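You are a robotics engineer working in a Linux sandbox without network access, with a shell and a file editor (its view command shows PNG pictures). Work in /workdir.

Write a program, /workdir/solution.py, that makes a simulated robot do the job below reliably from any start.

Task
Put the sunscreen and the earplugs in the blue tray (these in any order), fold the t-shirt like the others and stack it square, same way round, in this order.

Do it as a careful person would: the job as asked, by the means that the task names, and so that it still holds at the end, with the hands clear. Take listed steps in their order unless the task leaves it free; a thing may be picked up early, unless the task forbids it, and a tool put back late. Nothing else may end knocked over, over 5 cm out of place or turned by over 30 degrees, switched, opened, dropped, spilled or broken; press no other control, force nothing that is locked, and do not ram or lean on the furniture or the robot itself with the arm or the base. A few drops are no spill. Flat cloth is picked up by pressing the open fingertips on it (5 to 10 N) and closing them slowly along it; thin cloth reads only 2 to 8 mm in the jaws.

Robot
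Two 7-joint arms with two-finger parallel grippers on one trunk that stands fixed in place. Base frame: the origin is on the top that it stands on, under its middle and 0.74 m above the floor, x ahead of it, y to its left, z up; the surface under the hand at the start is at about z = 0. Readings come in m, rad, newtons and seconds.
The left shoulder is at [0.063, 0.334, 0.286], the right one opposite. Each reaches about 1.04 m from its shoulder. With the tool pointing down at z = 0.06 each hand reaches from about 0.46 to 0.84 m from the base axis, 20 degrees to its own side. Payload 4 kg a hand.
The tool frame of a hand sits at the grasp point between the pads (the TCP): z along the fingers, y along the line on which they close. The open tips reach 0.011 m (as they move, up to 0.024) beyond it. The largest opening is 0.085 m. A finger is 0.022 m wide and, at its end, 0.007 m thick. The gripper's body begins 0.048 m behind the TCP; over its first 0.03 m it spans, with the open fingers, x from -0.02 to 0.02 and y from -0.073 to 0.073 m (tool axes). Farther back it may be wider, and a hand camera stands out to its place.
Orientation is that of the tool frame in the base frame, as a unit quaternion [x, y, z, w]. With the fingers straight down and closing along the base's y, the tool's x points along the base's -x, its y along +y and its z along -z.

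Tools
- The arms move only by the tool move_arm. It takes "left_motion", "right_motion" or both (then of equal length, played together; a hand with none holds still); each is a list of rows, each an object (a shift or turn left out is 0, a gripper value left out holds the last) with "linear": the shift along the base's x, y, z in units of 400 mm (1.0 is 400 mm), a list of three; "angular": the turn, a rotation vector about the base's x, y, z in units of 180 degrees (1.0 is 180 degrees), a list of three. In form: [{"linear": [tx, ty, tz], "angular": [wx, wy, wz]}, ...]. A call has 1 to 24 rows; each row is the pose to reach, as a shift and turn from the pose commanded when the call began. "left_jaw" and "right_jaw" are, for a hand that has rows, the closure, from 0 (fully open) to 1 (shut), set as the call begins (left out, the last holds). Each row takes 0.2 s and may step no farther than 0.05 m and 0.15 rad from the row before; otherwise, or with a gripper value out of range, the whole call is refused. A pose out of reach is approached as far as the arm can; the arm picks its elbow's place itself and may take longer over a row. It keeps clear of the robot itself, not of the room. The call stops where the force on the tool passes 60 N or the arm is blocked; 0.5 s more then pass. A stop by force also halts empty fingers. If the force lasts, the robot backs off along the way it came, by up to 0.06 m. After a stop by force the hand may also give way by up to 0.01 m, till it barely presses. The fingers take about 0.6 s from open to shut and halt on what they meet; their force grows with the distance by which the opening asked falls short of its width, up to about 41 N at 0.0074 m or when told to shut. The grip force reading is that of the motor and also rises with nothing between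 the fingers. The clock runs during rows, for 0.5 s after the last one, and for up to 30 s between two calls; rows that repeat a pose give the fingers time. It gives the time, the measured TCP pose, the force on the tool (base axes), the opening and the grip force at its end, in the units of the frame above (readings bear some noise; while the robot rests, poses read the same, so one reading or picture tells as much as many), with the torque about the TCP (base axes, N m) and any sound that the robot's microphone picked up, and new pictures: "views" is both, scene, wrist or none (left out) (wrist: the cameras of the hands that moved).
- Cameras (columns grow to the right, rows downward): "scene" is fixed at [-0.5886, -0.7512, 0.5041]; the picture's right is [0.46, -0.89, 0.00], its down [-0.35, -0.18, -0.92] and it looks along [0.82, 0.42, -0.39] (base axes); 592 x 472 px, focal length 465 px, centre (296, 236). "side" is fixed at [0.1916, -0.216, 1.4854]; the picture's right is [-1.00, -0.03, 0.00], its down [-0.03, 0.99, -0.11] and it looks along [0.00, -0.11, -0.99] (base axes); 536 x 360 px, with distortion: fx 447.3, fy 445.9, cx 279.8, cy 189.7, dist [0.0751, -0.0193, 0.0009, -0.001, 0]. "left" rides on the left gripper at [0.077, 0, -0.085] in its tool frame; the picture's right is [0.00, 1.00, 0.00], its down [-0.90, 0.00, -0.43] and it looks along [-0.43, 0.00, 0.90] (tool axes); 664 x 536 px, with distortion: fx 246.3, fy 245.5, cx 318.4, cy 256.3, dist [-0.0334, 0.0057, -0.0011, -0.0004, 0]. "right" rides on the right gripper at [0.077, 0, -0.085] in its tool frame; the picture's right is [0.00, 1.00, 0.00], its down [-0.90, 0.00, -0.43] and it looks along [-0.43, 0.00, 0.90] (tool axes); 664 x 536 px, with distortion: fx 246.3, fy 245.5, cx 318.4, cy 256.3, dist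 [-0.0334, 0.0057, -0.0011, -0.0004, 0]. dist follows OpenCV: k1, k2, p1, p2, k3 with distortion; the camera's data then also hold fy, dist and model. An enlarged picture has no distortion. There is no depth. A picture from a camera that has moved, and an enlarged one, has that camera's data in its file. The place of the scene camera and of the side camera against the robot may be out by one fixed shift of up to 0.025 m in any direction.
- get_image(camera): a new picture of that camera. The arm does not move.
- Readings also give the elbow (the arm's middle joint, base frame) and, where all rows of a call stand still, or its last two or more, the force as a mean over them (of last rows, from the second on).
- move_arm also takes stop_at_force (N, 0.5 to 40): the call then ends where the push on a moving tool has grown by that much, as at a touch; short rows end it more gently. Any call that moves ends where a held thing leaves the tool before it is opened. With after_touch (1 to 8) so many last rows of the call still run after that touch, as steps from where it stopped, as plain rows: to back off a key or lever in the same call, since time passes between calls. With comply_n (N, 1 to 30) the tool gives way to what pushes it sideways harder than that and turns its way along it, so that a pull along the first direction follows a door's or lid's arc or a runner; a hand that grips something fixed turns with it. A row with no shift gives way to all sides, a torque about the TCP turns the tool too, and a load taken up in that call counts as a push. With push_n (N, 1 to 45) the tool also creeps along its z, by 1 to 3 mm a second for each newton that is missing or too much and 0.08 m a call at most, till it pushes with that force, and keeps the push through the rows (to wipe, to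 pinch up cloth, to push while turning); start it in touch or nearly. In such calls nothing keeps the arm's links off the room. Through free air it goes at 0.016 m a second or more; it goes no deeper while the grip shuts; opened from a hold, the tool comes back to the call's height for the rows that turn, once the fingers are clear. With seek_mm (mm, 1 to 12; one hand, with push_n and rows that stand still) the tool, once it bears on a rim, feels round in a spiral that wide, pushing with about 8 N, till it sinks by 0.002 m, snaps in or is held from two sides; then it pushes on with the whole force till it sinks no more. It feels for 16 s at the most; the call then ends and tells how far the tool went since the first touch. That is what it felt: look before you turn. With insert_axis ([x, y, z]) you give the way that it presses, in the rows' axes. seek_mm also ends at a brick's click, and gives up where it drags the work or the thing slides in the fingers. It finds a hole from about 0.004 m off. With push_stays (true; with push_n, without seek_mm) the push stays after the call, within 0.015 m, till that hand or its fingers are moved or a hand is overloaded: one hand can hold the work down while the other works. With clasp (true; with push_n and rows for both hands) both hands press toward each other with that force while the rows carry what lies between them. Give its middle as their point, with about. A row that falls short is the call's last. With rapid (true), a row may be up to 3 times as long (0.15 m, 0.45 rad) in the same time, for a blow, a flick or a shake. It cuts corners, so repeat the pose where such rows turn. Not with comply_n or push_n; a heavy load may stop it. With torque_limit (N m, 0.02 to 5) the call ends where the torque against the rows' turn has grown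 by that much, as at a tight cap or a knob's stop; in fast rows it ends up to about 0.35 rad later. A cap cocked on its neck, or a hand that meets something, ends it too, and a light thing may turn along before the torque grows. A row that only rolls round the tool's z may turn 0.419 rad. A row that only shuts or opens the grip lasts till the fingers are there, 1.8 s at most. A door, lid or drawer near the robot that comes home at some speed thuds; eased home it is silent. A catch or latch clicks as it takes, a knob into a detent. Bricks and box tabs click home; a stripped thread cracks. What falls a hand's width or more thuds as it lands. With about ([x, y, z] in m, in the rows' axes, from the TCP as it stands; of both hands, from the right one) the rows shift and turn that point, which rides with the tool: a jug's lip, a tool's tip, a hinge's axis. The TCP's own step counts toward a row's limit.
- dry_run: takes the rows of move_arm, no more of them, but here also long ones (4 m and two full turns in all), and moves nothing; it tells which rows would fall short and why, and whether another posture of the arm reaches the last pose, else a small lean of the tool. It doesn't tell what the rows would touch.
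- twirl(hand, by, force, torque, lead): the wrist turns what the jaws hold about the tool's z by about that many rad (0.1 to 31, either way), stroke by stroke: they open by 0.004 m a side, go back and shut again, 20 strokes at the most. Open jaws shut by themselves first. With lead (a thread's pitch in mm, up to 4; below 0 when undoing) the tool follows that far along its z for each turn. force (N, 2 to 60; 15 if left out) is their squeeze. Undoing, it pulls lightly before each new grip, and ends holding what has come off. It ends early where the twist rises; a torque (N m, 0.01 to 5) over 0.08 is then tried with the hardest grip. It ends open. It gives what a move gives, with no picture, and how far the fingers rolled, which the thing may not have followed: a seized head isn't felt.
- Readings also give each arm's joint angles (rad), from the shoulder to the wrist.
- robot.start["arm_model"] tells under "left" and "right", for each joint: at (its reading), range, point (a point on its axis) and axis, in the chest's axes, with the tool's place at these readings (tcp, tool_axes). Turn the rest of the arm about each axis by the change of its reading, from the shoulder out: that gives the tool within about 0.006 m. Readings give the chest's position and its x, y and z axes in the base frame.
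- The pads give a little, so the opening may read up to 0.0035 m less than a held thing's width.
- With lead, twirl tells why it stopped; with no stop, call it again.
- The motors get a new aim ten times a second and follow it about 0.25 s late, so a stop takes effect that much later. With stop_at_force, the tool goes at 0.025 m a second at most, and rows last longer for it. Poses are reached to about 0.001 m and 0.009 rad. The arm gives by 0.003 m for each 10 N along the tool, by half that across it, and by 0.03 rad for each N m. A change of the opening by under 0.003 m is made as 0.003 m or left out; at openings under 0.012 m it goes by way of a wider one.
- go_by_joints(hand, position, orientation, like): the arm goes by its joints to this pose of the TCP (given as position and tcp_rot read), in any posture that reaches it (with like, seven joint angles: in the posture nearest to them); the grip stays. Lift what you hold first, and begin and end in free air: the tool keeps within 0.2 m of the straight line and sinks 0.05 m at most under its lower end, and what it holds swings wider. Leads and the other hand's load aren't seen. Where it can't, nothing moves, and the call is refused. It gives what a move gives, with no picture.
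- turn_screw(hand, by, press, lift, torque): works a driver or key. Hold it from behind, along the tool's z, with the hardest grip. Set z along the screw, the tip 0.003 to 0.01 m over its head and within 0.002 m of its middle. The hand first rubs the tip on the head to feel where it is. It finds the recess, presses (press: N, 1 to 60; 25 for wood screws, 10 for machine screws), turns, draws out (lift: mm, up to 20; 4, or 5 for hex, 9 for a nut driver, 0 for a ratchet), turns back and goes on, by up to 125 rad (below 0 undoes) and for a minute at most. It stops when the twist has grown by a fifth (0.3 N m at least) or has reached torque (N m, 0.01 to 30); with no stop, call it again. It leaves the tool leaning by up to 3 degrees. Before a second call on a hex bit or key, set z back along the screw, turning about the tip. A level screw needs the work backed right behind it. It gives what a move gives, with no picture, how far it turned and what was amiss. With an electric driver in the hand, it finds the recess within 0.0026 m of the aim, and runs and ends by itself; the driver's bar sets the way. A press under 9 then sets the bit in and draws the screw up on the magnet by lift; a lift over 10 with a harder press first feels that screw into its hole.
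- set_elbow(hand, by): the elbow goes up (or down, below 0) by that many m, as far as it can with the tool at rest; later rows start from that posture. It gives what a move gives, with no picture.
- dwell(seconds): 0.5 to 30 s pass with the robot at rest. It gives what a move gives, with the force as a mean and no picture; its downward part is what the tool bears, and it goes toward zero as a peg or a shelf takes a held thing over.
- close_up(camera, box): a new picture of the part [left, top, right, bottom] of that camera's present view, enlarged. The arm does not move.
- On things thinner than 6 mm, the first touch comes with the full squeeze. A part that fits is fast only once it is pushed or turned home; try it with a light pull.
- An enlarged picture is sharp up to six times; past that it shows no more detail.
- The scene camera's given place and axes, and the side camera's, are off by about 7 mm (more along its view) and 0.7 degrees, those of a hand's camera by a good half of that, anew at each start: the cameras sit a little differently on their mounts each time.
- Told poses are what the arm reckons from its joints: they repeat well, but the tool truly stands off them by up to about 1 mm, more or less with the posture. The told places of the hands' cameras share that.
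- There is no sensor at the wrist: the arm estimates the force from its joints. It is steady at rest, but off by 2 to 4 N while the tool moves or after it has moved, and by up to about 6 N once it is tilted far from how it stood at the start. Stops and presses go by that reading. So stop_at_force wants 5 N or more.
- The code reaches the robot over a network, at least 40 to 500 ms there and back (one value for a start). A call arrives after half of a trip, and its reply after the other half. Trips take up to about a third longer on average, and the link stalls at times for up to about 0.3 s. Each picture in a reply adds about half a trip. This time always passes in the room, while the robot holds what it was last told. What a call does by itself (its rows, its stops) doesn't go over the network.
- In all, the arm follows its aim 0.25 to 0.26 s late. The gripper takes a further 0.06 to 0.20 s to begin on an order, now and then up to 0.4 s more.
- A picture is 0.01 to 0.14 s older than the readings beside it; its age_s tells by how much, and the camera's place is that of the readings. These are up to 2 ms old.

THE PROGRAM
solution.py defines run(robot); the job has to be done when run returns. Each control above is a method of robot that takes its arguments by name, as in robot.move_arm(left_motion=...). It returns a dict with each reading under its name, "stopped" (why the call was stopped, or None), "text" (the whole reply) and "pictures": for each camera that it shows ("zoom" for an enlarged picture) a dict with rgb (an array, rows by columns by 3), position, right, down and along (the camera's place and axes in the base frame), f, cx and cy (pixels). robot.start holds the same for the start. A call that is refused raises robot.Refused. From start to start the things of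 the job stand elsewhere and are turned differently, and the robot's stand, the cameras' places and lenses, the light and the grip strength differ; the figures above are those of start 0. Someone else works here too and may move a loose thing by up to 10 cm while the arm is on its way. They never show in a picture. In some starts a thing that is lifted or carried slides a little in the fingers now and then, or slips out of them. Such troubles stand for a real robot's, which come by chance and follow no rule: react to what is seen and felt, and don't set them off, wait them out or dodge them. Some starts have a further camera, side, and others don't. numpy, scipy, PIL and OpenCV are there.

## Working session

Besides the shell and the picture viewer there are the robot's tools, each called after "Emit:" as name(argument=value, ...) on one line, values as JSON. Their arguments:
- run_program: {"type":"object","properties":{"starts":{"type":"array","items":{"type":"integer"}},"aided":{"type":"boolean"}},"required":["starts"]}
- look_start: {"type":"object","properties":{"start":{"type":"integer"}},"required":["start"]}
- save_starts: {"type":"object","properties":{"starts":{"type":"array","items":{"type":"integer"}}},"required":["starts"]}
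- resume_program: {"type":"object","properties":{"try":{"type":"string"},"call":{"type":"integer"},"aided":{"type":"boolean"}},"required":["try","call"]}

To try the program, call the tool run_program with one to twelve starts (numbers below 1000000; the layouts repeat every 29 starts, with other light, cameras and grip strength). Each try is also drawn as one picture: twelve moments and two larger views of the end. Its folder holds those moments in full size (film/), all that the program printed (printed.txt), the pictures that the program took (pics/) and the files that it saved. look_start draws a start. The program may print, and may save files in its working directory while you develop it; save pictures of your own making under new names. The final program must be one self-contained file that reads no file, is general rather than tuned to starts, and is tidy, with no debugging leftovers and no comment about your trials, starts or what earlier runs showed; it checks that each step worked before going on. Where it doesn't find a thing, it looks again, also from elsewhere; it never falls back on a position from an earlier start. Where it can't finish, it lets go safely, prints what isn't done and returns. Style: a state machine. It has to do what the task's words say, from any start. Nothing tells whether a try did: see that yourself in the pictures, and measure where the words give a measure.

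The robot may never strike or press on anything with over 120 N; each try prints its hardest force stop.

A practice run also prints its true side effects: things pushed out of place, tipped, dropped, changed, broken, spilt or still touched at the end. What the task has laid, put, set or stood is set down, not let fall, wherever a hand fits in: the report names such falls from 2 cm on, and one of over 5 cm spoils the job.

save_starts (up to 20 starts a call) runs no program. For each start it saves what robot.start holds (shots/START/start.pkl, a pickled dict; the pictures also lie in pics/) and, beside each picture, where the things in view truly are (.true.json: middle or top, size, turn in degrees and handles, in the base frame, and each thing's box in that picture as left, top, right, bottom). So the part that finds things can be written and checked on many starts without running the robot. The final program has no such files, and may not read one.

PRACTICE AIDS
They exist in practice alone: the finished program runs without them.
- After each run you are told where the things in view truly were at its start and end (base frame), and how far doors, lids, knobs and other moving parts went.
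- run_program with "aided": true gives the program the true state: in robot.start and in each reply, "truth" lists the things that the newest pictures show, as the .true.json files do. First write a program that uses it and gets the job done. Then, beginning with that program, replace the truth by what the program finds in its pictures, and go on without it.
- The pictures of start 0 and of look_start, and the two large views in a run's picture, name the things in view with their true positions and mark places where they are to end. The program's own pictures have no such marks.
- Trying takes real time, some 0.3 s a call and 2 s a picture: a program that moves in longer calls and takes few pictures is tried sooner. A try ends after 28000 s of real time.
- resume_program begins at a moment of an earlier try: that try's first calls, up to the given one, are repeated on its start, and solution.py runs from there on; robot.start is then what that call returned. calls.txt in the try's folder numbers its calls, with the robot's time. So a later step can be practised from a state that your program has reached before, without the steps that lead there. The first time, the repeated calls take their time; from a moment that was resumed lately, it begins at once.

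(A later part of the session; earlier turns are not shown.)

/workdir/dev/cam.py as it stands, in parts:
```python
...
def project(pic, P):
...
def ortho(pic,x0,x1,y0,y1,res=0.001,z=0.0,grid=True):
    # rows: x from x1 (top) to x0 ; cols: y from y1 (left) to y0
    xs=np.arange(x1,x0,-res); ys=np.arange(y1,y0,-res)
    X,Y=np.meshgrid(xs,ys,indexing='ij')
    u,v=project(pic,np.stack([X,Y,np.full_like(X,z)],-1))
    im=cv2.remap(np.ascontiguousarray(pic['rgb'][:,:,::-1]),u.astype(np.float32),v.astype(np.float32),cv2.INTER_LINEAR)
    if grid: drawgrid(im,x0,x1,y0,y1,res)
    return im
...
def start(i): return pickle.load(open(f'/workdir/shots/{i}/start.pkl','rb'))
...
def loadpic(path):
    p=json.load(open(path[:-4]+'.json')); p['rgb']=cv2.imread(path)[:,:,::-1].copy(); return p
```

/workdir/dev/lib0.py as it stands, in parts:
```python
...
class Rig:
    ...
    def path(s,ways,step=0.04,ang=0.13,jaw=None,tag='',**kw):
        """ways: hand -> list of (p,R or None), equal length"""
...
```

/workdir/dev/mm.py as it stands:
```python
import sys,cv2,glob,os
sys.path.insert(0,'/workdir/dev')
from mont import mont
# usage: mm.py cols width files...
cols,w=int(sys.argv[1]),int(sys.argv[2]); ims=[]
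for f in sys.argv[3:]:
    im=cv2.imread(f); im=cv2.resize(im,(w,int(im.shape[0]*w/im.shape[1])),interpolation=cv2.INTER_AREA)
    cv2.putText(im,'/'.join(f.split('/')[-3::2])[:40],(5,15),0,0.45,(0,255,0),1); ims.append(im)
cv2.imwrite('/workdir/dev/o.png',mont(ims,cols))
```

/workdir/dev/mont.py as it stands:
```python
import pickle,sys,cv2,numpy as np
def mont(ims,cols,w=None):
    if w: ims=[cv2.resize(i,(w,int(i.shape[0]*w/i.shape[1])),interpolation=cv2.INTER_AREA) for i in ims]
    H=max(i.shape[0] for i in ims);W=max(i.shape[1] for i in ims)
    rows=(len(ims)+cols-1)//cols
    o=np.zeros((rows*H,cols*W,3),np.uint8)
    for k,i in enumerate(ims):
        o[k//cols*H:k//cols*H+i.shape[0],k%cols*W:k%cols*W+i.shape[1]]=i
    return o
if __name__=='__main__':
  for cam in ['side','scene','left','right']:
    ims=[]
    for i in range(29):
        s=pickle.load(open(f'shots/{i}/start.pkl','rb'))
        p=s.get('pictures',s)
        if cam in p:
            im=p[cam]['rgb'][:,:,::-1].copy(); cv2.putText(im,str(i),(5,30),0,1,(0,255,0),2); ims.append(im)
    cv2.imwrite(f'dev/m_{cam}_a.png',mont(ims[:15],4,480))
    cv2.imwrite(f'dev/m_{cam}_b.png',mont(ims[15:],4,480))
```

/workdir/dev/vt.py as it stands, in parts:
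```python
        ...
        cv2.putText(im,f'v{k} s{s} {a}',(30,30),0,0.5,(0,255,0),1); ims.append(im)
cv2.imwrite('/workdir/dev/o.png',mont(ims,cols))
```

```bash
cd /workdir; cat runs/007_start19/solution.py; ls pics | head; cat runs/010_start12/log.txt | cut -c1-220 | head -120
```

```text
import sys; sys.path.insert(0,'/workdir/dev')
from lib0 import *
def run(robot):
    k=variant('e4')
    g=Rig(robot)
    T=shirt_truth(robot.start)
    hr,hl=[np.array(c)*[1,1,0] for c in T['own_corners'][:2]]; neck=np.array(T['neck'])*[1,1,0]
    u=unit(hl-hr); v=V(u[1],-u[0],0); yaw=np.degrees(np.arctan2(v[1],v[0]))
    c=0.06
    Hp=hr+u*0.097-v*[0.010,0.016][k%2]; Sp=neck-u*0.143+v*0.024
    ops={'left':J(52),'right':J(40)}
    g.go(left=pose('left',Hp+Z*0.09,yaw),right=pose('right',Sp+Z*0.09,yaw),jaw=ops,tag='above',step=0.048)
    g.go(left=pose('left',Hp+Z*0.03,yaw),right=pose('right',Sp+Z*0.03,yaw),tag='near')
    pinch(g,H,5)
    o1=[g.r[h+'_opening'] for h in H]
    m0=(Hp+Sp)/2; d0=np.linalg.norm(Hp-Sp); a0=np.degrees(np.arctan2(*(Hp-Sp)[1::-1]))
    d=0.642 if k%2==0 else 0.636
    seq(g,[pair(m0+Z*0.12,d0+0.03,a0,yaw),pair(V(m0[0]+0.05,c-0.05,0.35),d0+0.08,a0+25,a0+25),pair(V(0.52,c,0.52),0.56,55,55,15),pair(V(0.55,c,0.54),0.62,90,90,25)],step=0.048,tag='lift')
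    seq(g,[pair(V(0.55,c,0.53),d,90,90,25)]*3,tag='stretch',views='scene'); tr(g)
    seq(g,[pair(V(0.55,c,0.51),d,90,90,25),pair(V(0.43,c,0.40),d,90,90,10),pair(V(0.31,c,0.315),d,90,90)],step=0.03,tag='lay')
    seq(g,[pair(V(0.39,c,0.25),d,90,90),pair(V(0.51,c,0.13),d,90,90),pair(V(0.605,c,0.033),d,90,90)],step=0.025,tag='lay')
    g.still(H,1,jaw={'left':J(52),'right':J(52)},tag='open')
    seq(g,[pair(V(0.605,c,0.1),d,90,90),{'left':pose('left',V(0.5,c+0.2,0.42),180),'right':pose('right',V(0.5,c-0.25,0.42),180)}],step=0.048,ang=0.148,views='wrist')
    T=tr(g,'strip')
    xn,xf=0.342,0.622
    ny=T['neck'][1]
    if k<9:
        op,ins,F,ty=[(50,8,5,180),(50,8,8,180),(62,8,5,180),(62,12,8,180),(42,8,5,180),(50,14,5,180),(50,8,5,90),(62,8,5,90),(50,3,5,180)][k]
        print(op,ins,F,ty,file=g.f); ins/=1000
        y=ny+0.352; m=V((xn+xf)/2,y,0); w=xf-xn-2*ins
        seq(g,[pair(m+Z*0.1,w,180,ty),pair(m+Z*0.04,w,180,ty)],step=0.048,ang=0.148,jaw={h:J(op) for h in H},tag='above')
        pinch(g,H,F)
        o2=[g.r[h+'_opening'] for h in H]
        if ty==90: w-=0.03; ty=90
        t2=ty-90 if ty==180 else 180
        seq(g,[pair(m+Z*0.15,w,180,ty),pair(m+Z*0.42,w,180,ty)],step=0.035,tag='lift',views='scene'); tr(g)
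        t1=ty-45 if ty==180 else 50
        t2=90 if ty==180 else 15
        seq(g,[pair(V(0.4,c,0.43),w,157,(ty+t1)/2),pair(V(0.33,c,0.43),w,135,t1),pair(V(0.28,c,0.43),w,112,(t1+t2)/2),pair(V(0.24,c,0.42),w,90,t2)],step=0.025,ang=0.1,tag='turn',views='both'); tr(g)
        seq(g,[pair(V(0.24,c,0.385),w,90,t2),pair(V(0.43,c,0.2),w,90,t2),pair(V(0.56,c,0.08),w,90,t2),pair(V(0.62,c,0.04),w,90,t2)],step=0.025,tag='lay',views='scene')
        g.still(H,1,jaw={'left':J(52),'right':J(52)},tag='open')
        seq(g,[pair(V(0.62,c,0.12),w,90,t2)],step=0.03)
    else:
        op,ins,F,ty=[(50,8,5,90),(50,10,5,180),(40,12,5,180)][k-9]
        print(op,ins,F,ty,file=g.f); ins/=1000
        y=ny+0.035; m=V((xn+xf)/2,y,0); w=xf-xn-2*ins
        seq(g,[pair(m+Z*0.1,w,180,ty),pair(m+Z*0.04,w,180,ty)],step=0.048,ang=0.148,jaw={h:J(op) for h in H},tag='above')
        pinch(g,H,F)
        o2=[g.r[h+'_opening'] for h in H]
        if ty==90: w-=0.03
        t1=ty-45 if ty==180 else 50
        t2=90 if ty==180 else 15
        seq(g,[pair(m+V(0,0.05,0.15),w,180,ty),pair(V(0.46,c,0.45),w,157,(ty+t1)/2),pair(V(0.42,c,0.7),w,135,t1,20),pair(V(0.33,c,0.71),w,112,(t1+t2)/2,20),pair(V(0.29,c,0.71),w,90,t2,20)],step=0.04,tag='lift',views='scene'); tr(g)
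        seq(g,[pair(V(0.29,c,0.67),w,90,t2,20),pair(V(0.63,c,0.37),w,90,t2,20),pair(V(0.56,c,0.31),w,90,t2,10)],step=0.03,tag='lay',views='scene'); tr(g)
        seq(g,[pair(V(0.36,c,0.12),w,90,t2),pair(V(0.275,c,0.04),w,90,t2)],step=0.03,tag='lay',views='scene')
        g.still(H,1,jaw={'left':J(52),'right':J(52)},tag='open')
        seq(g,[pair(V(0.275,c,0.12),w,90,t2)],step=0.03)
    seq(g,[{'left':pose('left',V(0.5,c+0.03,0.36),180),'right':pose('right',V(0.5,c-0.35,0.36),180)}],step=0.048,ang=0.148,views='both',jaw={h:0 for h in H})
    tr(g,'end'); print(o1,o2)
   q ([0.23, 0.44, -0.49, 1.47, 0.21, 1.28, 2.4], [0.23, 0.3, 0.67]) ([2.08, -0.72, 1.46, 1.69, 0.72, 1.55, 2.47], [0.2, -0.56, 0.61])
[1 t=8.2 w=11] joints | l [0.45, 0.28, 0.35] F[-0.4, -1.1, -3.0] o85.3 g0 | r [0.446, -0.362, 0.295] F[-0.2, 0.0, -0.1] o85.3 g0 
   want [ 0.19  0.19  0.09  1.5  -0.02  1.45 -0.11] 0.0 got [0.204, 0.194, 0.098, 1.503, -0.016, 1.449, -0.11]
[2 t=16.6 w=23] joints | l [0.45, 0.28, 0.35] F[-0.4, -1.2, -2.9] o85.3 g0 | r [0.45, -0.28, 0.35] F[-0.1, -0.1, 1.2] o85.3 g0 
   want [ 0.19  0.19  0.09  1.5  -0.02  1.45 -0.11] 0.0 got [0.229, 0.192, 0.129, 1.504, -0.024, 1.447, -0.101]
[3 t=19.9 w=28]  | l [0.36, 0.148, 0.15] F[0.6, -0.1, 0.8] o50.5 g0 | r [0.6, 0.147, 0.149] F[-1.0, -0.7, 1.0] o50.5 g0 
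   q ([0.56, 0.17, 0.04, 2.35, -0.11, 0.3, -0.41], [0.13, 0.3, 0.7]) ([0.6, 1.08, 0.02, 0.62, -0.33, 1.34, -0.56], [0.37, -0.13, 0.48])
A sw0 ty(180, 180) pile 0.4,0.45 d0.18 v8 own5 every row is in reach
A sw0 ty(180, 180) pile 0.4,0.45 d0.16 v12 own5 every row is in reach
A sw0 ty(180, 180) pile 0.4,0.45 d0.16 v20 own5 every row is in reach
A sw0 ty(180, 180) pile 0.4,0.45 d0.14 v20 own10 every row is in reach
A sw0 ty(180, 180) pile 0.45,0.45 d0.18 v8 own5 every row is in reach
A sw0 ty(180, 180) pile 0.45,0.45 d0.16 v12 own5 every row is in reach
A sw0 ty(180, 180) pile 0.45,0.45 d0.16 v20 own5 every row is in reach
A sw0 ty(180, 180) pile 0.45,0.45 d0.14 v20 own10 every row is in reach
A sw0 ty(180, 180) pile 0.44,0.52 d0.18 v8 own5 every row is in reach
A sw0 ty(180, 180) pile 0.44,0.52 d0.16 v12 own5 every row is in reach
A sw0 ty(180, 180) pile 0.44,0.52 d0.16 v20 own5 left : row 5 (row 5: joint 6 at its end (1 is at the shoulder); short by 0.018 m and 0.052 rad; )
A sw0 ty(180, 180) pile 0.44,0.52 d0.14 v20 own10 left : row 5 (row 5: joint 6 at its end (1 is at the shoulder); short by 0.011 m and 0.035 rad; )
[4 t=28.8 w=51] joints | l [0.45, 0.28, 0.35] F[-1.1, 0.3, -0.9] o50.5 g0 | r [0.6, 0.146, 0.149] F[-1.8, -1.1, -0.1] o50.5 g0 
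   want [ 0.19  0.19  0.09  1.5  -0.02  1.45 -0.11] 0.0 got [0.22, 0.187, 0.122, 1.511, -0.024, 1.44, -0.094]
[5 t=35.7 w=60] joints | l [0.45, 0.28, 0.35] F[-1.1, 0.2, -0.8] o50.5 g0 | r [0.45, -0.28, 0.35] F[1.0, 0.4, 0.3] o50.5 g0 
   want [ 0.19  0.19  0.09  1.5  -0.02  1.45  1.46] 0.0 got [0.173, 0.192, 0.058, 1.504, -0.007, 1.447, 1.454]
[6 t=39.3 w=67]  | l [0.36, 0.147, 0.15] F[1.2, -1.2, -2.4] o50.5 g0 | r [0.6, 0.148, 0.149] F[-0.2, -1.1, 0.8] o50.5 g0 
   q ([0.5, 0.18, -0.03, 2.34, -0.05, 0.31, -0.49], [0.13, 0.3, 0.7]) ([0.52, 1.1, -0.3, 0.62, -0.04, 1.32, 2.48], [0.39, -0.15, 0.48])
A sw0 ty(180, 360) pile 0.4,0.45 d0.18 v8 own5 every row is in reach
A sw0 ty(180, 360) pile 0.4,0.45 d0.16 v12 own5 every row is in reach
A sw0 ty(180, 360) pile 0.4,0.45 d0.16 v20 own5 every row is in reach
A sw0 ty(180, 360) pile 0.4,0.45 d0.14 v20 own10 every row is in reach
A sw0 ty(180, 360) pile 0.45,0.45 d0.18 v8 own5 every row is in reach
A sw0 ty(180, 360) pile 0.45,0.45 d0.16 v12 own5 every row is in reach
A sw0 ty(180, 360) pile 0.45,0.45 d0.16 v20 own5 every row is in reach
A sw0 ty(180, 360) pile 0.45,0.45 d0.14 v20 own10 every row is in reach
A sw0 ty(180, 360) pile 0.44,0.52 d0.18 v8 own5 every row is in reach
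A sw0 ty(180, 360) pile 0.44,0.52 d0.16 v12 own5 every row is in reach
A sw0 ty(180, 360) pile 0.44,0.52 d0.16 v20 own5 left : row 5 (row 5: joint 6 at its end (1 is at the shoulder); short by 0.017 m and 0.035 rad; )
A sw0 ty(180, 360) pile 0.44,0.52 d0.14 v20 own10 left : row 5 (row 5: joint 6 at its end (1 is at the shoulder); short by 0.006 m and 0.017 rad; )
[7 t=48.3 w=90] joints | l [0.45, 0.28, 0.35] F[-0.8, -1.7, -2.4] o50.5 g0 | r [0.6, 0.148, 0.15] F[-0.8, -1.6, 0.6] o50.0 g0 
   want [ 0.19  0.19  0.09  1.5  -0.02  1.45 -0.11] 0.0 got [0.211, 0.19, 0.11, 1.508, -0.021, 1.442, -0.105]
[8 t=56.8 w=101] joints | l [0.45, 0.28, 0.35] F[-0.9, -1.9, -2.4] o50.5 g0 | r [0.45, -0.28, 0.35] F[1.4, 0.3, 0.5] o50.0 g0 
   want [ 0.19  0.19  0.09  1.5  -0.02  1.45 -0.11] 0.0 got [0.218, 0.19, 0.117, 1.508, -0.021, 1.443, -0.103]
[9 t=61.2 w=107]  | l [0.602, -0.276, 0.151] F[0.8, -1.4, -0.7] o50.5 g0 | r [0.361, -0.277, 0.15] F[-0.5, -1.3, 2.1] o50.0 g0 
   q ([0.72, 1.12, -0.02, 0.61, -0.35, 1.03, -0.67], [0.35, 0.08, 0.47]) ([0.12, 0.13, 0.13, 2.38, -0.43, 0.47, 0.39], [0.11, -0.33, 0.7])
B sw0 pile 0.357,0.296 d0.18 v8 own5 every row is in reach
B sw0 pile 0.357,0.296 d0.16 v12 own5 every row is in reach
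B sw0 pile 0.357,0.296 d0.16 v20 own5 every row is in reach
B sw0 pile 0.357,0.296 d0.14 v20 own10 every row is in reach
B sw0 pile 0.45,0.32 d0.18 v8 own5 every row is in reach
B sw0 pile 0.45,0.32 d0.16 v12 own5 every row is in reach
B sw0 pile 0.45,0.32 d0.16 v20 own5 every row is in reach
B sw0 pile 0.45,0.32 d0.14 v20 own10 every row is in reach
B sw0 pile 0.377,0.365 d0.18 v8 own5 every row is in reach
B sw0 pile 0.377,0.365 d0.16 v12 own5 every row is in reach
B sw0 pile 0.377,0.365 d0.16 v20 own5 every row is in reach
B sw0 pile 0.377,0.365 d0.14 v20 own10 every row is in reach
B sw0 pile 0.343,0.242 d0.18 v8 own5 every row is in reach
B sw0 pile 0.343,0.242 d0.16 v12 own5 every row is in reach
B sw0 pile 0.343,0.242 d0.16 v20 own5 every row is in reach
B sw0 pile 0.343,0.242 d0.14 v20 own10 every row is in reach
[10 t=71.4 w=130] joints | l [0.45, 0.279, 0.35] F[-0.7, 1.6, -2.0] o50.5 g0 | r [0.361, -0.277, 0.15] F[-0.6, -1.4, 2.2] o50.0 g0 
   want [ 0.19  0.19  0.09  1.5  -0.02  1.45 -0.11] 0.0 got [0.22, 0.19, 0.117, 1.506, -0.021, 1.442, -0.105]
[11 t=75.2 w=134] joints | l [0.45, 0.28, 0.35] F[-0.7, 1.7, -1.9] o50.5 g0 | r [0.45, -0.28, 0.35] F[-0.7, 0.2, 0.0] o50.0 g0 
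   want [ 0.19  0.19  0.09  1.5  -0.02  1.45 -0.11] 0.0 got [0.209, 0.194, 0.11, 1.504, -0.023, 1.447, -0.101]
B1 sw0 S[ 0.25 -0.39  0.  ] lean15 -150 left : row 6 (row 6: joint 6 at its end (1 is at the shoulder); short by 0.011 m and 0.035 rad; ) / right : row 6 (row 6: joint 6 at its end (1 is at the shoulder); short by 0.022 
B1 sw0 S[ 0.25 -0.39  0.  ] lean25 -150 left : row 6 (row 6: joint 6 at its end (1 is at the shoulder); short by 0.011 m and 0.035 rad; ) / right : row 6 (row 6: joint 6 at its end (1 is at the shoulder); short by 0.022 
B1 sw0 S[ 0.25 -0.39  0.  ] lean25 -120 left : row 6 (row 6: joint 6 at its end (1 is at the shoulder); short by 0.011 m and 0.035 rad; ) / right : row 6 (row 6: joint 6 at its end (1 is at the shoulder); short by 0.022 
B1 sw0 S[ 0.25 -0.39  0.  ] lean35 -120 left : row 6 (row 6: joint 6 at its end (1 is at the shoulder); short by 0.011 m and 0.035 rad; ) / right : row 6 (row 6: joint 6 at its end (1 is at the shoulder); short by 0.022 
B1 sw0 S[ 0.25 -0.39  0.  ] lean25 -90 left : row 6 (row 6: joint 6 at its end (1 is at the shoulder); short by 0.011 m and 0.035 rad; ) / right : row 6 (row 6: joint 6 at its end (1 is at the shoulder); short by 0.022 m
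B1 sw0 S[ 0.21 -0.43  0.  ] lean15 -150 left : row 6 (row 6: joint 6 at its end (1 is at the shoulder); short by 0.011 m and 0.035 rad; ) / right : row 6 (row 6: joint 6 at its end (1 is at the shoulder); short by 0.022 
B1 sw0 S[ 0.21 -0.43  0.  ] lean25 -150 left : row 6 (row 6: joint 6 at its end (1 is at the shoulder); short by 0.011 m and 0.035 rad; ) / right : row 6 (row 6: joint 6 at its end (1 is at the shoulder); short by 0.022 
B1 sw0 S[ 0.21 -0.43  0.  ] lean25 -120 left : row 6 (row 6: joint 6 at its end (1 is at the shoulder); short by 0.011 m and 0.035 rad; ) / right : row 6 (row 6: joint 6 at its end (1 is at the shoulder); short by 0.022 
B1 sw0 S[ 0.21 -0.43  0.  ] lean35 -120 left : row 6 (row 6: joint 6 at its end (1 is at the shoulder); short by 0.011 m and 0.035 rad; ) / right : row 6 (row 6: joint 6 at its end (1 is at the shoulder); short by 0.022 
B1 sw0 S[ 0.21 -0.43  0.  ] lean25 -90 left : row 6 (row 6: joint 6 at its end (1 is at the shoulder); short by 0.017 m and 0.052 rad; ) / right : row 6 (row 6: joint 6 at its end (1 is at the shoulder); short by 0.022 m
[12 t=83.0 w=218] joints | l [0.45, 0.28, 0.35] F[1.8, -0.3, -2.1] o50.5 g0 | r [0.45, -0.28, 0.35] F[-0.6, 0.2, 0.1] o50.0 g0 
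   want [-0.63  0.36 -1.07  1.48  0.31  1.49 -0.44] 0.0 got [-0.588, 0.337, -1.004, 1.475, 0.284, 1.489, -0.419]
[13 t=86.9 w=224] joints | l [0.45, 0.28, 0.35] F[1.6, -0.4, -2.1] o50.5 g0 | r [0.45, -0.28, 0.35] F[-0.7, 0.3, 0.0] o50.5 g0 
   want [-0.63  0.35 -1.07  1.48  0.31  1.49 -0.44] 0.0 got [-0.59, 0.337, -1.009, 1.475, 0.286, 1.491, -0.414]
[14 t=91.5 w=229]  | l [0.36, 0.147, 0.15] F[-0.3, -0.8, -0.3] o50.5 g0 | r [0.602, 0.147, 0.151] F[-1.7, -1.5, 0.2] o50.5 g0 
   q ([0.04, 0.22, -0.56, 2.34, 0.36, 0.31, -0.89], [0.15, 0.33, 0.7]) ([0.4, 1.16, -0.78, 0.62, 0.43, 1.34, -0.83], [0.42, -0.18, 0.46])
A sw25 ty(180, 180) pile 0.4,0.45 d0.18 v8 own5 every row is in reach
A sw25 ty(180, 180) pile 0.4,0.45 d0.16 v12 own5 every row is in reach
A sw25 ty(180, 180) pile 0.4,0.45 d0.16 v20 own5 every row is in reach
A sw25 ty(180, 180) pile 0.4,0.45 d0.14 v20 own10 every row is in reach
A sw25 ty(180, 180) pile 0.45,0.45 d0.18 v8 own5 every row is in reach
A sw25 ty(180, 180) pile 0.45,0.45 d0.16 v12 own5 every row is in reach
A sw25 ty(180, 180) pile 0.45,0.45 d0.16 v20 own5 every row is in reach
A sw25 ty(180, 180) pile 0.45,0.45 d0.14 v20 own10 every row is in reach
A sw25 ty(180, 180) pile 0.44,0.52 d0.18 v8 own5 every row is in reach
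A sw25 ty(180, 180) pile 0.44,0.52 d0.16 v12 own5 every row is in reach
A sw25 ty(180, 180) pile 0.44,0.52 d0.16 v20 own5 left : row 5 (row 5: joint 6 at its end (1 is at the shoulder); short by 0.02 m and 0.052 rad; )
A sw25 ty(180, 180) pile 0.44,0.52 d0.14 v20 own10 left : row 5 (row 5: joint 6 at its end (1 is at the shoulder); short by 0.016 m and 0.035 rad; )
[15 t=100.5 w=251] joints | l [0.451, 0.28, 0.35] F[0.6, -1.7, -0.3] o50.5 g0 | r [0.601, 0.147, 0.151] F[-0.2, -0.8, 0.2] o50.5 g0 
   want [-0.63  0.36 -1.07  1.48  0.31  1.49 -0.44] 0.0 got [-0.59, 0.337, -1.005, 1.475, 0.286, 1.485, -0.414]
[16 t=108.0 w=261] joints | l [0.451, 0.28, 0.35] F[0.6, -1.6, -0.3] o50.5 g0 | r [0.451, -0.28, 0.35] F[-0.6, -0.4, 0.5] o50.5 g0 
   want [-0.63  0.35 -1.07  1.48  0.31  1.49  1.13] 0.0 got [-0.632, 0.361, -1.08, 1.475, 0.316, 1.496, 1.124]
[17 t=112.0 w=267]  | l [0.36, 0.146, 0.15] F[0.7, -1.2, -2.6] o50.5 g0 | r [0.599, 0.147, 0.15] F[-1.0, -1.1, 0.4] o50.0 g0 
   q ([0.03, 0.22, -0.58, 2.33, 0.37, 0.32, -0.91], [0.15, 0.33, 0.7]) ([0.37, 1.23, -1.08, 0.61, 0.72, 1.4, 2.23], [0.43, -0.2, 0.43])
A sw25 ty(180, 360) pile 0.4,0.45 d0.18 v8 own5 every row is in reach
A sw25 ty(180, 360) pile 0.4,0.45 d0.16 v12 own5 every row is in reach
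A sw25 ty(180, 360) pile 0.4,0.45 d0.16 v20 own5 every row is in reach
A sw25 ty(180, 360) pile 0.4,0.45 d0.14 v20 own10 every row is in reach
A sw25 ty(180, 360) pile 0.45,0.45 d0.18 v8 own5 every row is in reach
A sw25 ty(180, 360) pile 0.45,0.45 d0.16 v12 own5 every row is in reach
A sw25 ty(180, 360) pile 0.45,0.45 d0.16 v20 own5 every row is in reach
A sw25 ty(180, 360) pile 0.45,0.45 d0.14 v20 own10 every row is in reach
A sw25 ty(180, 360) pile 0.44,0.52 d0.18 v8 own5 every row is in reach
A sw25 ty(180, 360) pile 0.44,0.52 d0.16 v12 own5 every row is in reach
A sw25 ty(180, 360) pile 0.44,0.52 d0.16 v20 own5 left : row 5 (row 5: joint 6 at its end (1 is at the shoulder); short by 0.018 m and 0.035 rad; )
A sw25 ty(180, 360) pile 0.44,0.52 d0.14 v20 own10 every row is in reach
[18 t=121.1 w=289] joints | l [0.45, 0.28, 0.35] F[0.2, -0.7, 0.6] o50.5 g0 | r [0.599, 0.147, 0.15] F[-1.0, -0.9, 0.7] o50.0 g0 
   want [-0.63  0.36 -1.07  1.48  0.31  1.49 -0.44] 0.0 got [-0.586, 0.326, -0.988, 1.48, 0.272, 1.477, -0.403]
[19 t=129.8 w=300] joints | l [0.45, 0.28, 0.35] F[0.1, -0.7, 0.7] o50.5 g0 | r [0.45, -0.28, 0.35] F[0.0, 0.2, 0.7] o50.5 g0 
   want [-0.63  0.35 -1.07  1.48  0.31  1.49 -0.44] 0.0 got [-0.597, 0.339, -1.016, 1.477, 0.288, 1.487, -0.417]
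[20 t=134.3 w=305]  | l [0.6, -0.276, 0.151] F[-1.0, -2.2, -1.4] o50.5 g0 | r [0.36, -0.276, 0.15] F[-1.1, -1.8, 2.0] o50.5 g0 
   q ([0.55, 1.21, -0.78, 0.59, 0.48, 1.04, -0.95], [0.4, 0.13, 0.44]) ([-0.77, 0.23, -0.89, 2.36, 0.06, 0.42, -0.13], [0.12, -0.4, 0.7])
B sw25 pile 0.357,0.296 d0.18 v8 own5 every row is in reach
B sw25 pile 0.357,0.296 d0.16 v12 own5 every row is in reach
B sw25 pile 0.357,0.296 d0.16 v20 own5 every row is in reach
B sw25 pile 0.357,0.296 d0.14 v20 own10 every row is in reach
B sw25 pile 0.45,0.32 d0.18 v8 own5 every row is in reach
```

```bash
cd /workdir; ls runs/009_start280/pics runs/009_start106/pics| tr '\n' ' '; python - <<'E'
import sys; sys.path.insert(0,'dev')
from cam import *; from mont import mont
import glob
ims=[]
for s in (280,106,48):
    fs=sorted(glob.glob(f'runs/009_start{s}/pics/*_left.png'))
    for f in (fs[1],fs[2],fs[-1]):
        im=ortho(loadpic(f),0.15,0.72,-0.2,0.45,0.0014,0.015); cv2.putText(im,f[-25:],(30,30),0,0.5,(0,255,0),1); ims.append(im)
cv2.imwrite('dev/o.png',mont(ims,3))
E
```

```text
runs/009_start106/pics: 000_left.json 000_left.png 000_right.json 000_right.png 000_scene.json 000_scene.png 000_side.json 000_side.png 013_left.json 013_left.png 013_right.json 013_right.png 019_scene.json 019_scene.png 025_left.json 025_left.png 025_right.json 025_right.png 025_scene.json 025_scene.png 027_left.json 027_left.png 027_right.json 027_right.png 029_left.json 029_left.png 029_right.json 029_right.png 030_left.json 030_left.png 030_right.json 030_right.png 030_scene.json 030_scene.png 035_left.json 035_left.png 035_right.json 035_right.png 035_scene.json 035_scene.png  runs/009_start280/pics: 000_left.json 000_left.png 000_right.json 000_right.png 000_scene.json 000_scene.png 000_side.json 000_side.png 013_left.json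 013_left.png 013_right.json 013_right.png 020_scene.json 020_scene.png 026_left.json 026_left.png 026_right.json 026_right.png 026_scene.json 026_scene.png 028_left.json 028_left.png 028_right.json 028_right.png 030_left.json 030_left.png 030_right.json 030_right.png 031_left.json 031_left.png 031_right.json 031_right.png 031_scene.json 031_scene.png 036_left.json 036_left.png 036_right.json 036_right.png 036_scene.json 036_scene.png 
```

View /workdir/dev/o.png

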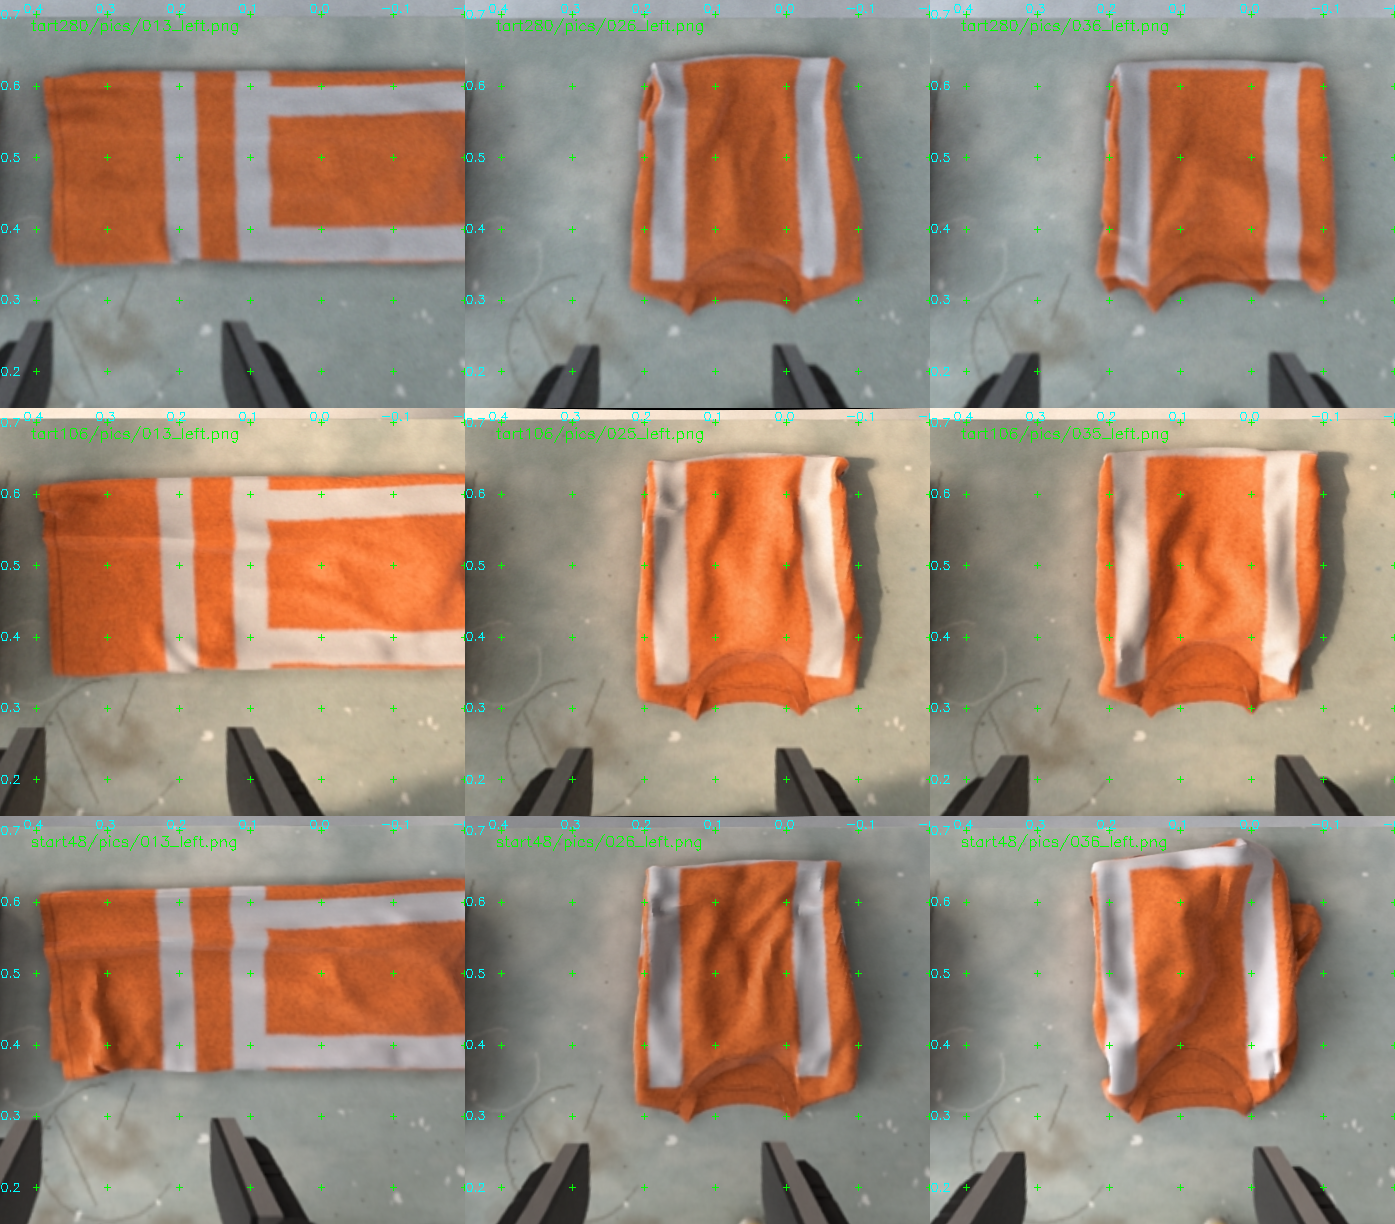

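```bash
cd /workdir; python dev/mm.py 2 664 runs/009_start280/pics/026_left.png runs/009_start280/pics/026_right.png shots/1/pics/000_scene.png shots/3/pics/000_scene.png 2>&1 | tail -1; ls shots/1/pics; python - <<'E'
import sys; sys.path.insert(0,'dev')
from cam import *
s=start(1); print(s.keys()); print(json.dumps(s['arm_model']['left'])); print(json.dumps(s['arm_model']['right']))
for i in range(29):
    s=start(i); print(i,np.round(s['left_position'],2),np.round(s['right_position'],2),np.round(s['left_joint angles'],1),np.round(s['right_joint angles'],1),list(s['pictures']), s['chest position'])
E
```

```text
000_left.json
000_left.png
000_left.true.json
000_right.json
000_right.png
000_right.true.json
000_scene.json
000_scene.png
000_scene.true.json
000_side.json
000_side.png
000_side.true.json
dict_keys(['stopped', 'text', 't', 'left_position', 'left_tcp_rot', 'left_contact_force', 'left_moment', 'left_opening', 'left_gripper_force', 'left_joint angles', 'left_elbow', 'right_position', 'right_tcp_rot', 'right_contact_force', 'right_moment', 'right_opening', 'right_gripper_force', 'right_joint angles', 'right_elbow', 'chest position', 'chest axes', 'pictures', 'arm_model'])
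{"at": [0.3447, 0.61418, -0.35552, 0.89745, 0.20281, 1.65806, 2.51973], "range": [[-3.05433, 3.05433], [-2.19911, 2.19911], [-3.05433, 3.05433], [0.03491, 2.53073], [-3.05433, 3.05433], [-2.04204, 2.04204], [-3.05433, 3.05433]], "point": [[0.06, 0.33, -0.1283], [0.0618, 0.3351, 0.0], [0.1781, 0.3001, 0.172], [0.2885, 0.2541, 0.3452], [0.4536, 0.1283, 0.3647], [0.5393, 0.0667, 0.3739], [0.5392, 0.0665, 0.2065]], "axis": [[0.0, 0.0, -1.0], [0.3379, 0.9412, 0.0], [0.5424, -0.1947, 0.8173], [0.5845, 0.7862, -0.2006], [0.81, -0.5799, 0.0874], [0.5821, 0.8131, 0.0], [0.0003, -0.0001, -1.0]], "slides": [false, false, false, false, false, false, false], "tcp": [0.5392, 0.0665, 0.0644], "tool_axes": [[-1.0, -0.0006, -0.0003], [-0.0006, 1.0, -0.0001], [0.0003, -0.0001, -1.0]]}
{"at": [-0.65956, 0.52255, -1.31929, 1.42105, 0.5058, 1.57725, 2.522], "range": [[-3.05433, 3.05433], [-2.19911, 2.19911], [-3.05433, 3.05433], [0.03491, 2.53073], [-3.05433, 3.05433], [-2.04204, 2.04204], [-3.05433, 3.05433]], "point": [[0.06, -0.33, -0.1283], [0.0567, -0.3342, 0.0], [0.1358, -0.4036, 0.1823], [0.2155, -0.4634, 0.3677], [0.382, -0.3379, 0.3721], [0.4681, -0.2763, 0.3728], [0.4681, -0.2763, 0.2054]], "axis": [[0.0, 0.0, 1.0], [0.6128, 0.7902, 0.0], [-0.3944, 0.3059, -0.8665], [-0.5107, 0.711, 0.4834], [-0.8143, -0.5805, -0.0064], [-0.5805, 0.8143, -0.0012], [-0.0007, 0.0009, 1.0]], "slides": [false, false, false, false, false, false, false], "tcp": [0.4682, -0.2764, 0.0633], "tool_axes": [[-1.0, 0.0002, -0.0007], [0.0002, 1.0, -0.0009], [0.0007, -0.0009, -1.0]]}
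0 [ 0.37 -0.05  0.27] [ 0.44 -0.47  0.28] [ 0.7  0.5 -0.3  1.4  0.2  1.3  2.1] [ 0.2  0.3  0.8  1.7 -0.2  1.3 -2.6] ['scene', 'right', 'left', 'side'] [-0.0001, 0.0001, 0.2859]
1 [0.54 0.07 0.35] [ 0.47 -0.28  0.35] [ 0.3  0.6 -0.4  0.9  0.2  1.7  2.5] [-0.7  0.5 -1.3  1.4  0.5  1.6  2.5] ['scene', 'right', 'left', 'side'] [-0.0, -0.0, 0.2857]
2 [ 0.37 -0.05  0.25] [ 0.43 -0.56  0.32] [ 0.7  0.5 -0.3  1.4  0.1  1.3  2.1] [-0.2  0.3  0.6  1.5 -0.2  1.4 -2.4] ['scene', 'right', 'left', 'side'] [-0.0, -0.0002, 0.2857]
3 [0.44 0.13 0.32] [ 0.47 -0.28  0.26] [ 0.1  0.3 -0.6  1.4  0.2  1.4  2.5] [-0.7  0.7 -1.4  1.6  0.7  1.4  2.3] ['scene', 'right', 'left', 'side'] [0.0001, 0.0, 0.2857]
4 [0.45 0.08 0.35] [ 0.53 -0.41  0.24] [ 0.3  0.4 -0.4  1.2  0.2  1.5  2.4] [ 0.4  0.6  0.9  1.5 -0.4  1.3 -2.6] ['scene', 'right', 'left', 'side'] [0.0001, 0.0, 0.2857]
5 [0.54 0.09 0.28] [ 0.46 -0.42  0.27] [ 0.2  0.6 -0.5  1.2  0.3  1.4  2.5] [ 0.5  0.4  1.   1.7 -0.3  1.3 -2.6] ['scene', 'right', 'left', 'side'] [-0.0, -0.0001, 0.286]
6 [0.45 0.09 0.29] [ 0.44 -0.38  0.25] [ 0.2  0.4 -0.5  1.4  0.2  1.3  2.4] [ 0.8  0.5  1.4  1.8 -0.6  1.3 -2.4] ['scene', 'right', 'left', 'side'] [-0.0002, -0.0001, 0.2859]
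7 [ 0.38 -0.02  0.24] [ 0.06 -0.8   0.29] [ 0.8  0.5 -0.1  1.5  0.1  1.2  2.2] [-1.4  0.4  0.3  1.4 -0.1  1.3 -1.5] ['scene', 'right', 'left', 'side'] [-0.0001, 0.0, 0.2857]
8 [ 0.54 -0.    0.33] [ 0.4  -0.58  0.32] [ 0.5  0.7 -0.4  0.8  0.3  1.7  2.4] [-0.3  0.3  0.4  1.5 -0.1  1.4 -2.4] ['scene', 'right', 'left', 'side'] [0.0001, 0.0, 0.2858]
9 [ 0.37 -0.04  0.26] [ 0.47 -0.51  0.33] [ 0.7  0.5 -0.3  1.4  0.2  1.3  2.1] [ 0.1  0.4  0.8  1.4 -0.3  1.5 -2.5] ['scene', 'right', 'left', 'side'] [-0.0, 0.0, 0.2858]
10 [0.44 0.13 0.31] [ 0.45 -0.3   0.27] [ 0.1  0.3 -0.5  1.5  0.2  1.4  2.5] [-0.8  0.7 -1.5  1.7  0.7  1.5  2.3] ['scene', 'right', 'left', 'side'] [-0.0001, 0.0001, 0.2857]
11 [ 0.38 -0.02  0.25] [ 0.06 -0.8   0.26] [ 0.8  0.4 -0.1  1.5  0.1  1.2  2.3] [-1.4  0.4  0.2  1.5 -0.1  1.2 -1.5] ['scene', 'right', 'left', 'side'] [0.0, 0.0001, 0.2858]
12 [0.45 0.09 0.27] [ 0.45 -0.36  0.29] [ 0.2  0.4 -0.5  1.5  0.2  1.3  2.4] [ 2.1 -0.7  1.5  1.7  0.7  1.6  2.5] ['scene', 'right', 'left', 'side'] [-0.0, 0.0, 0.2857]
13 [0.45 0.08 0.35] [ 0.52 -0.44  0.24] [ 0.3  0.4 -0.4  1.3  0.1  1.5  2.4] [ 0.3  0.5  0.9  1.5 -0.4  1.3 -2.5] ['scene', 'right', 'left', 'side'] [-0.0, 0.0001, 0.2857]
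14 [0.44 0.13 0.28] [ 0.37 -0.27  0.34] [ 0.1  0.4 -0.6  1.6  0.2  1.3  2.5] [ 2.1 -0.6  1.3  1.8  0.5  1.6  2.3] ['scene', 'right', 'left', 'side'] [-0.0001, 0.0, 0.2859]
15 [0.38 0.03 0.27] [ 0.45 -0.3   0.34] [ 0.4  0.4 -0.5  1.6  0.2  1.2  2.2] [-0.8  0.6 -1.4  1.5  0.6  1.6  2.5] ['scene', 'right', 'left', 'side'] [-0.0001, -0.0001, 0.2858]
16 [ 0.54 -0.02  0.29] [ 0.06 -0.68  0.32] [ 0.6  0.7 -0.1  0.8  0.1  1.6  2.5] [-1.4  0.1  0.2  1.7 -0.   1.3 -1.6] ['scene', 'right', 'left', 'side'] [0.0001, 0.0, 0.2857]
17 [ 0.37 -0.06  0.25] [ 0.06 -0.8   0.28] [ 1.   0.5  0.1  1.4 -0.1  1.3  2.3] [-1.5  0.4  0.1  1.4 -0.1  1.3 -1.5] ['scene', 'right', 'left', 'side'] [-0.0001, -0.0001, 0.286]
18 [0.43 0.17 0.28] [ 0.47 -0.27  0.33] [-0.1  0.3 -0.7  1.7  0.2  1.2  2.5] [-0.6  0.6 -1.3  1.5  0.5  1.6  2.5] ['scene', 'right', 'left', 'side'] [0.0, -0.0001, 0.2859]
19 [ 0.37 -0.05  0.34] [ 0.42 -0.52  0.31] [ 0.9  0.4  0.1  1.2 -0.   1.5  2.3] [-0.   0.3  0.6  1.6 -0.2  1.3 -2.5] ['scene', 'right', 'left', 'side'] [0.0001, 0.0001, 0.2857]
20 [0.54 0.08 0.3 ] [ 0.51 -0.35  0.27] [ 0.2  0.6 -0.4  1.1  0.2  1.5  2.5] [ 0.7  0.5  1.1  1.6 -0.5  1.3 -2.6] ['scene', 'right', 'left', 'side'] [-0.0001, 0.0002, 0.2857]
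21 [0.44 0.13 0.34] [ 0.51 -0.38  0.26] [ 0.1  0.3 -0.5  1.4  0.2  1.4  2.5] [ 0.5  0.5  1.   1.6 -0.4  1.3 -2.6] ['scene', 'right', 'left', 'side'] [0.0, 0.0001, 0.2858]
22 [0.54 0.04 0.29] [ 0.43 -0.33  0.27] [ 0.4  0.7 -0.4  1.   0.2  1.5  2.5] [ 2.1 -0.7  1.5  1.8  0.7  1.5  2.4] ['scene', 'right', 'left', 'side'] [-0.0001, -0.0001, 0.2859]
23 [0.54 0.07 0.34] [ 0.45 -0.3   0.28] [ 0.3  0.6 -0.4  0.9  0.2  1.6  2.5] [-0.8  0.7 -1.6  1.7  0.7  1.5  2.3] ['scene', 'right', 'left', 'side'] [-0.0001, 0.0001, 0.2857]
24 [0.46 0.04 0.26] [ 0.4  -0.37  0.3 ] [ 0.4  0.5 -0.3  1.4  0.2  1.3  2.4] [-2.2 -0.7 -1.3  1.8 -0.7  1.6 -2.1] ['scene', 'right', 'left', 'side'] [-0.0001, -0.0001, 0.2858]
25 [ 0.37 -0.06  0.28] [ 0.4  -0.51  0.29] [ 0.9  0.5  0.1  1.3 -0.   1.3  2.3] [-0.   0.2  0.6  1.7 -0.1  1.3 -2.5] ['scene', 'right', 'left', 'side'] [-0.0, -0.0, 0.2857]
26 [ 0.38 -0.02  0.26] [ 0.36 -0.53  0.33] [ 0.8  0.4 -0.1  1.5  0.1  1.2  2.3] [-0.2  0.1  0.5  1.7 -0.1  1.4 -2.5] ['scene', 'right', 'left', 'side'] [0.0001, -0.0001, 0.2859]
27 [0.54 0.07 0.28] [ 0.46 -0.3   0.24] [ 0.3  0.6 -0.4  1.1  0.2  1.5  2.5] [-0.8  0.8 -1.5  1.7  0.8  1.4  2.3] ['scene', 'right', 'left', 'side'] [0.0003, -0.0, 0.2859]
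28 [0.45 0.09 0.32] [ 0.44 -0.31  0.25] [ 0.3  0.4 -0.4  1.4  0.1  1.4  2.5] [-0.8  0.8 -1.6  1.7  0.8  1.5  2.3] ['scene', 'right', 'left', 'side'] [-0.0, -0.0001, 0.2859]
```

View /workdir/dev/o.png

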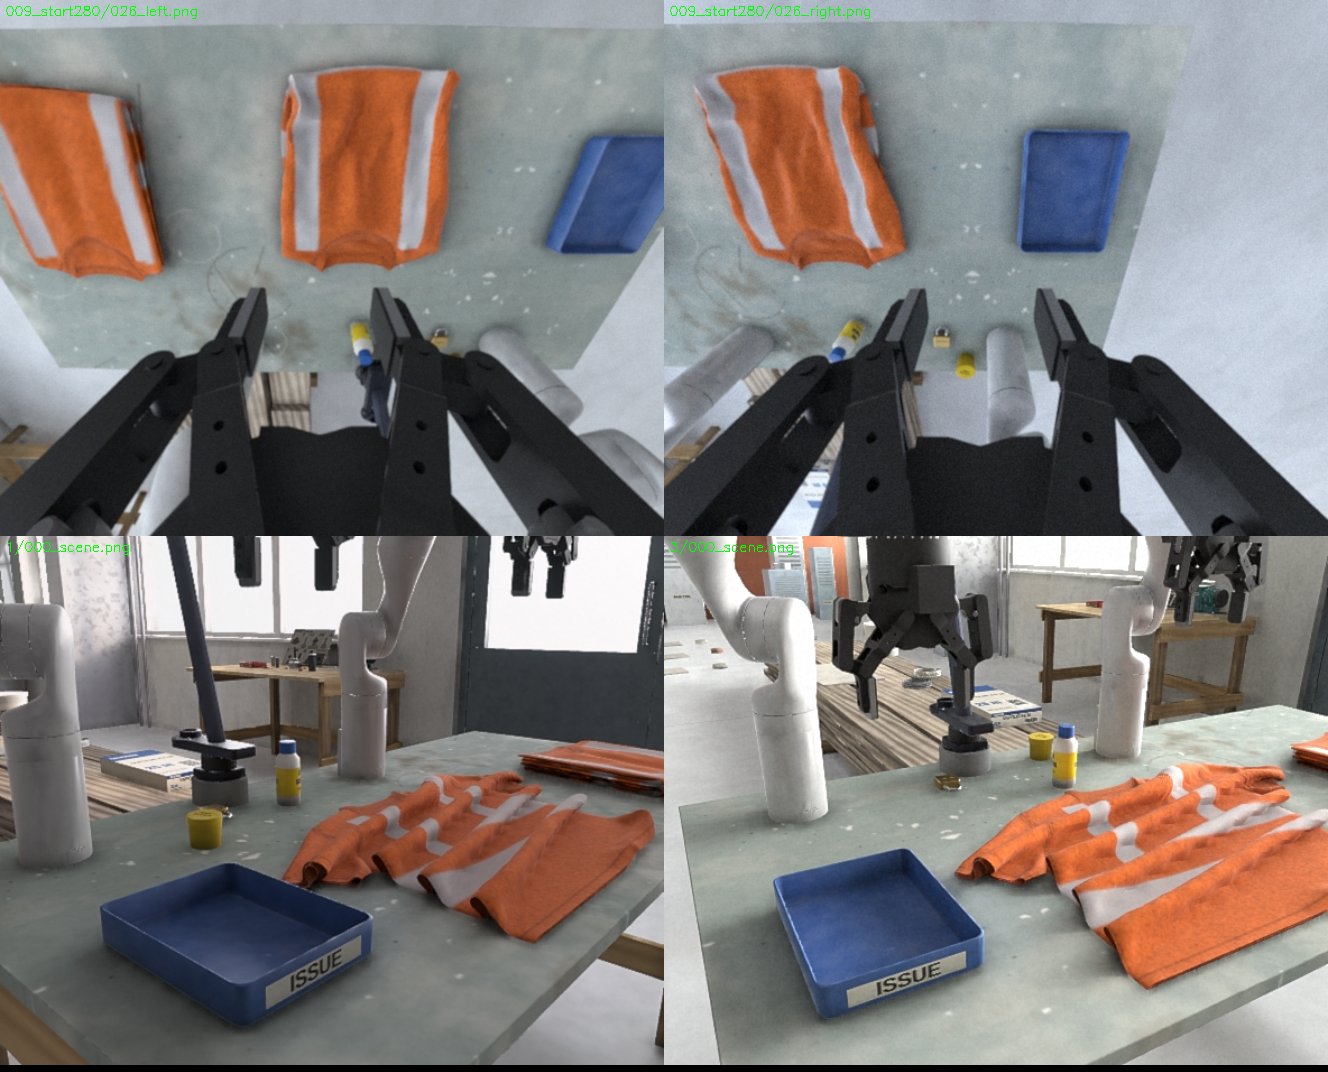

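```bash
cd /workdir; python - <<'E'
import sys; sys.path.insert(0,'dev')
from cam import *; from mont import mont
ims=[]
for i,c in ((0,'scene'),(1,'scene'),(0,'side'),(5,'scene'),(9,'scene'),(12,'scene')):
    p=start(i)['pictures'][c]; im=np.ascontiguousarray(p['rgb'][:,:,::-1])
    for a,col in ((0,(0,0,255)),(10,(0,255,0)),(20,(255,0,0))):
        t=np.arange(0,1.0,0.05); P=np.c_[-np.sin(np.radians(a))*t,0*t,0.09+np.cos(np.radians(a))*t]
        u,v=project(p,P)
        for x,y in zip(u,v): cv2.circle(im,(int(x),int(y)),2,col,-1)
    u,v=project(p,[[x,y,0.095] for x in (-0.11,0.07) for y in (-0.03,0.03)])
    for x,y in zip(u,v): cv2.circle(im,(int(x),int(y)),2,(0,255,255),-1)
    ims.append(cv2.resize(im,(560,440)))
cv2.imwrite('dev/o.png',mont(ims,3))
E
```

```text
(no output)
```

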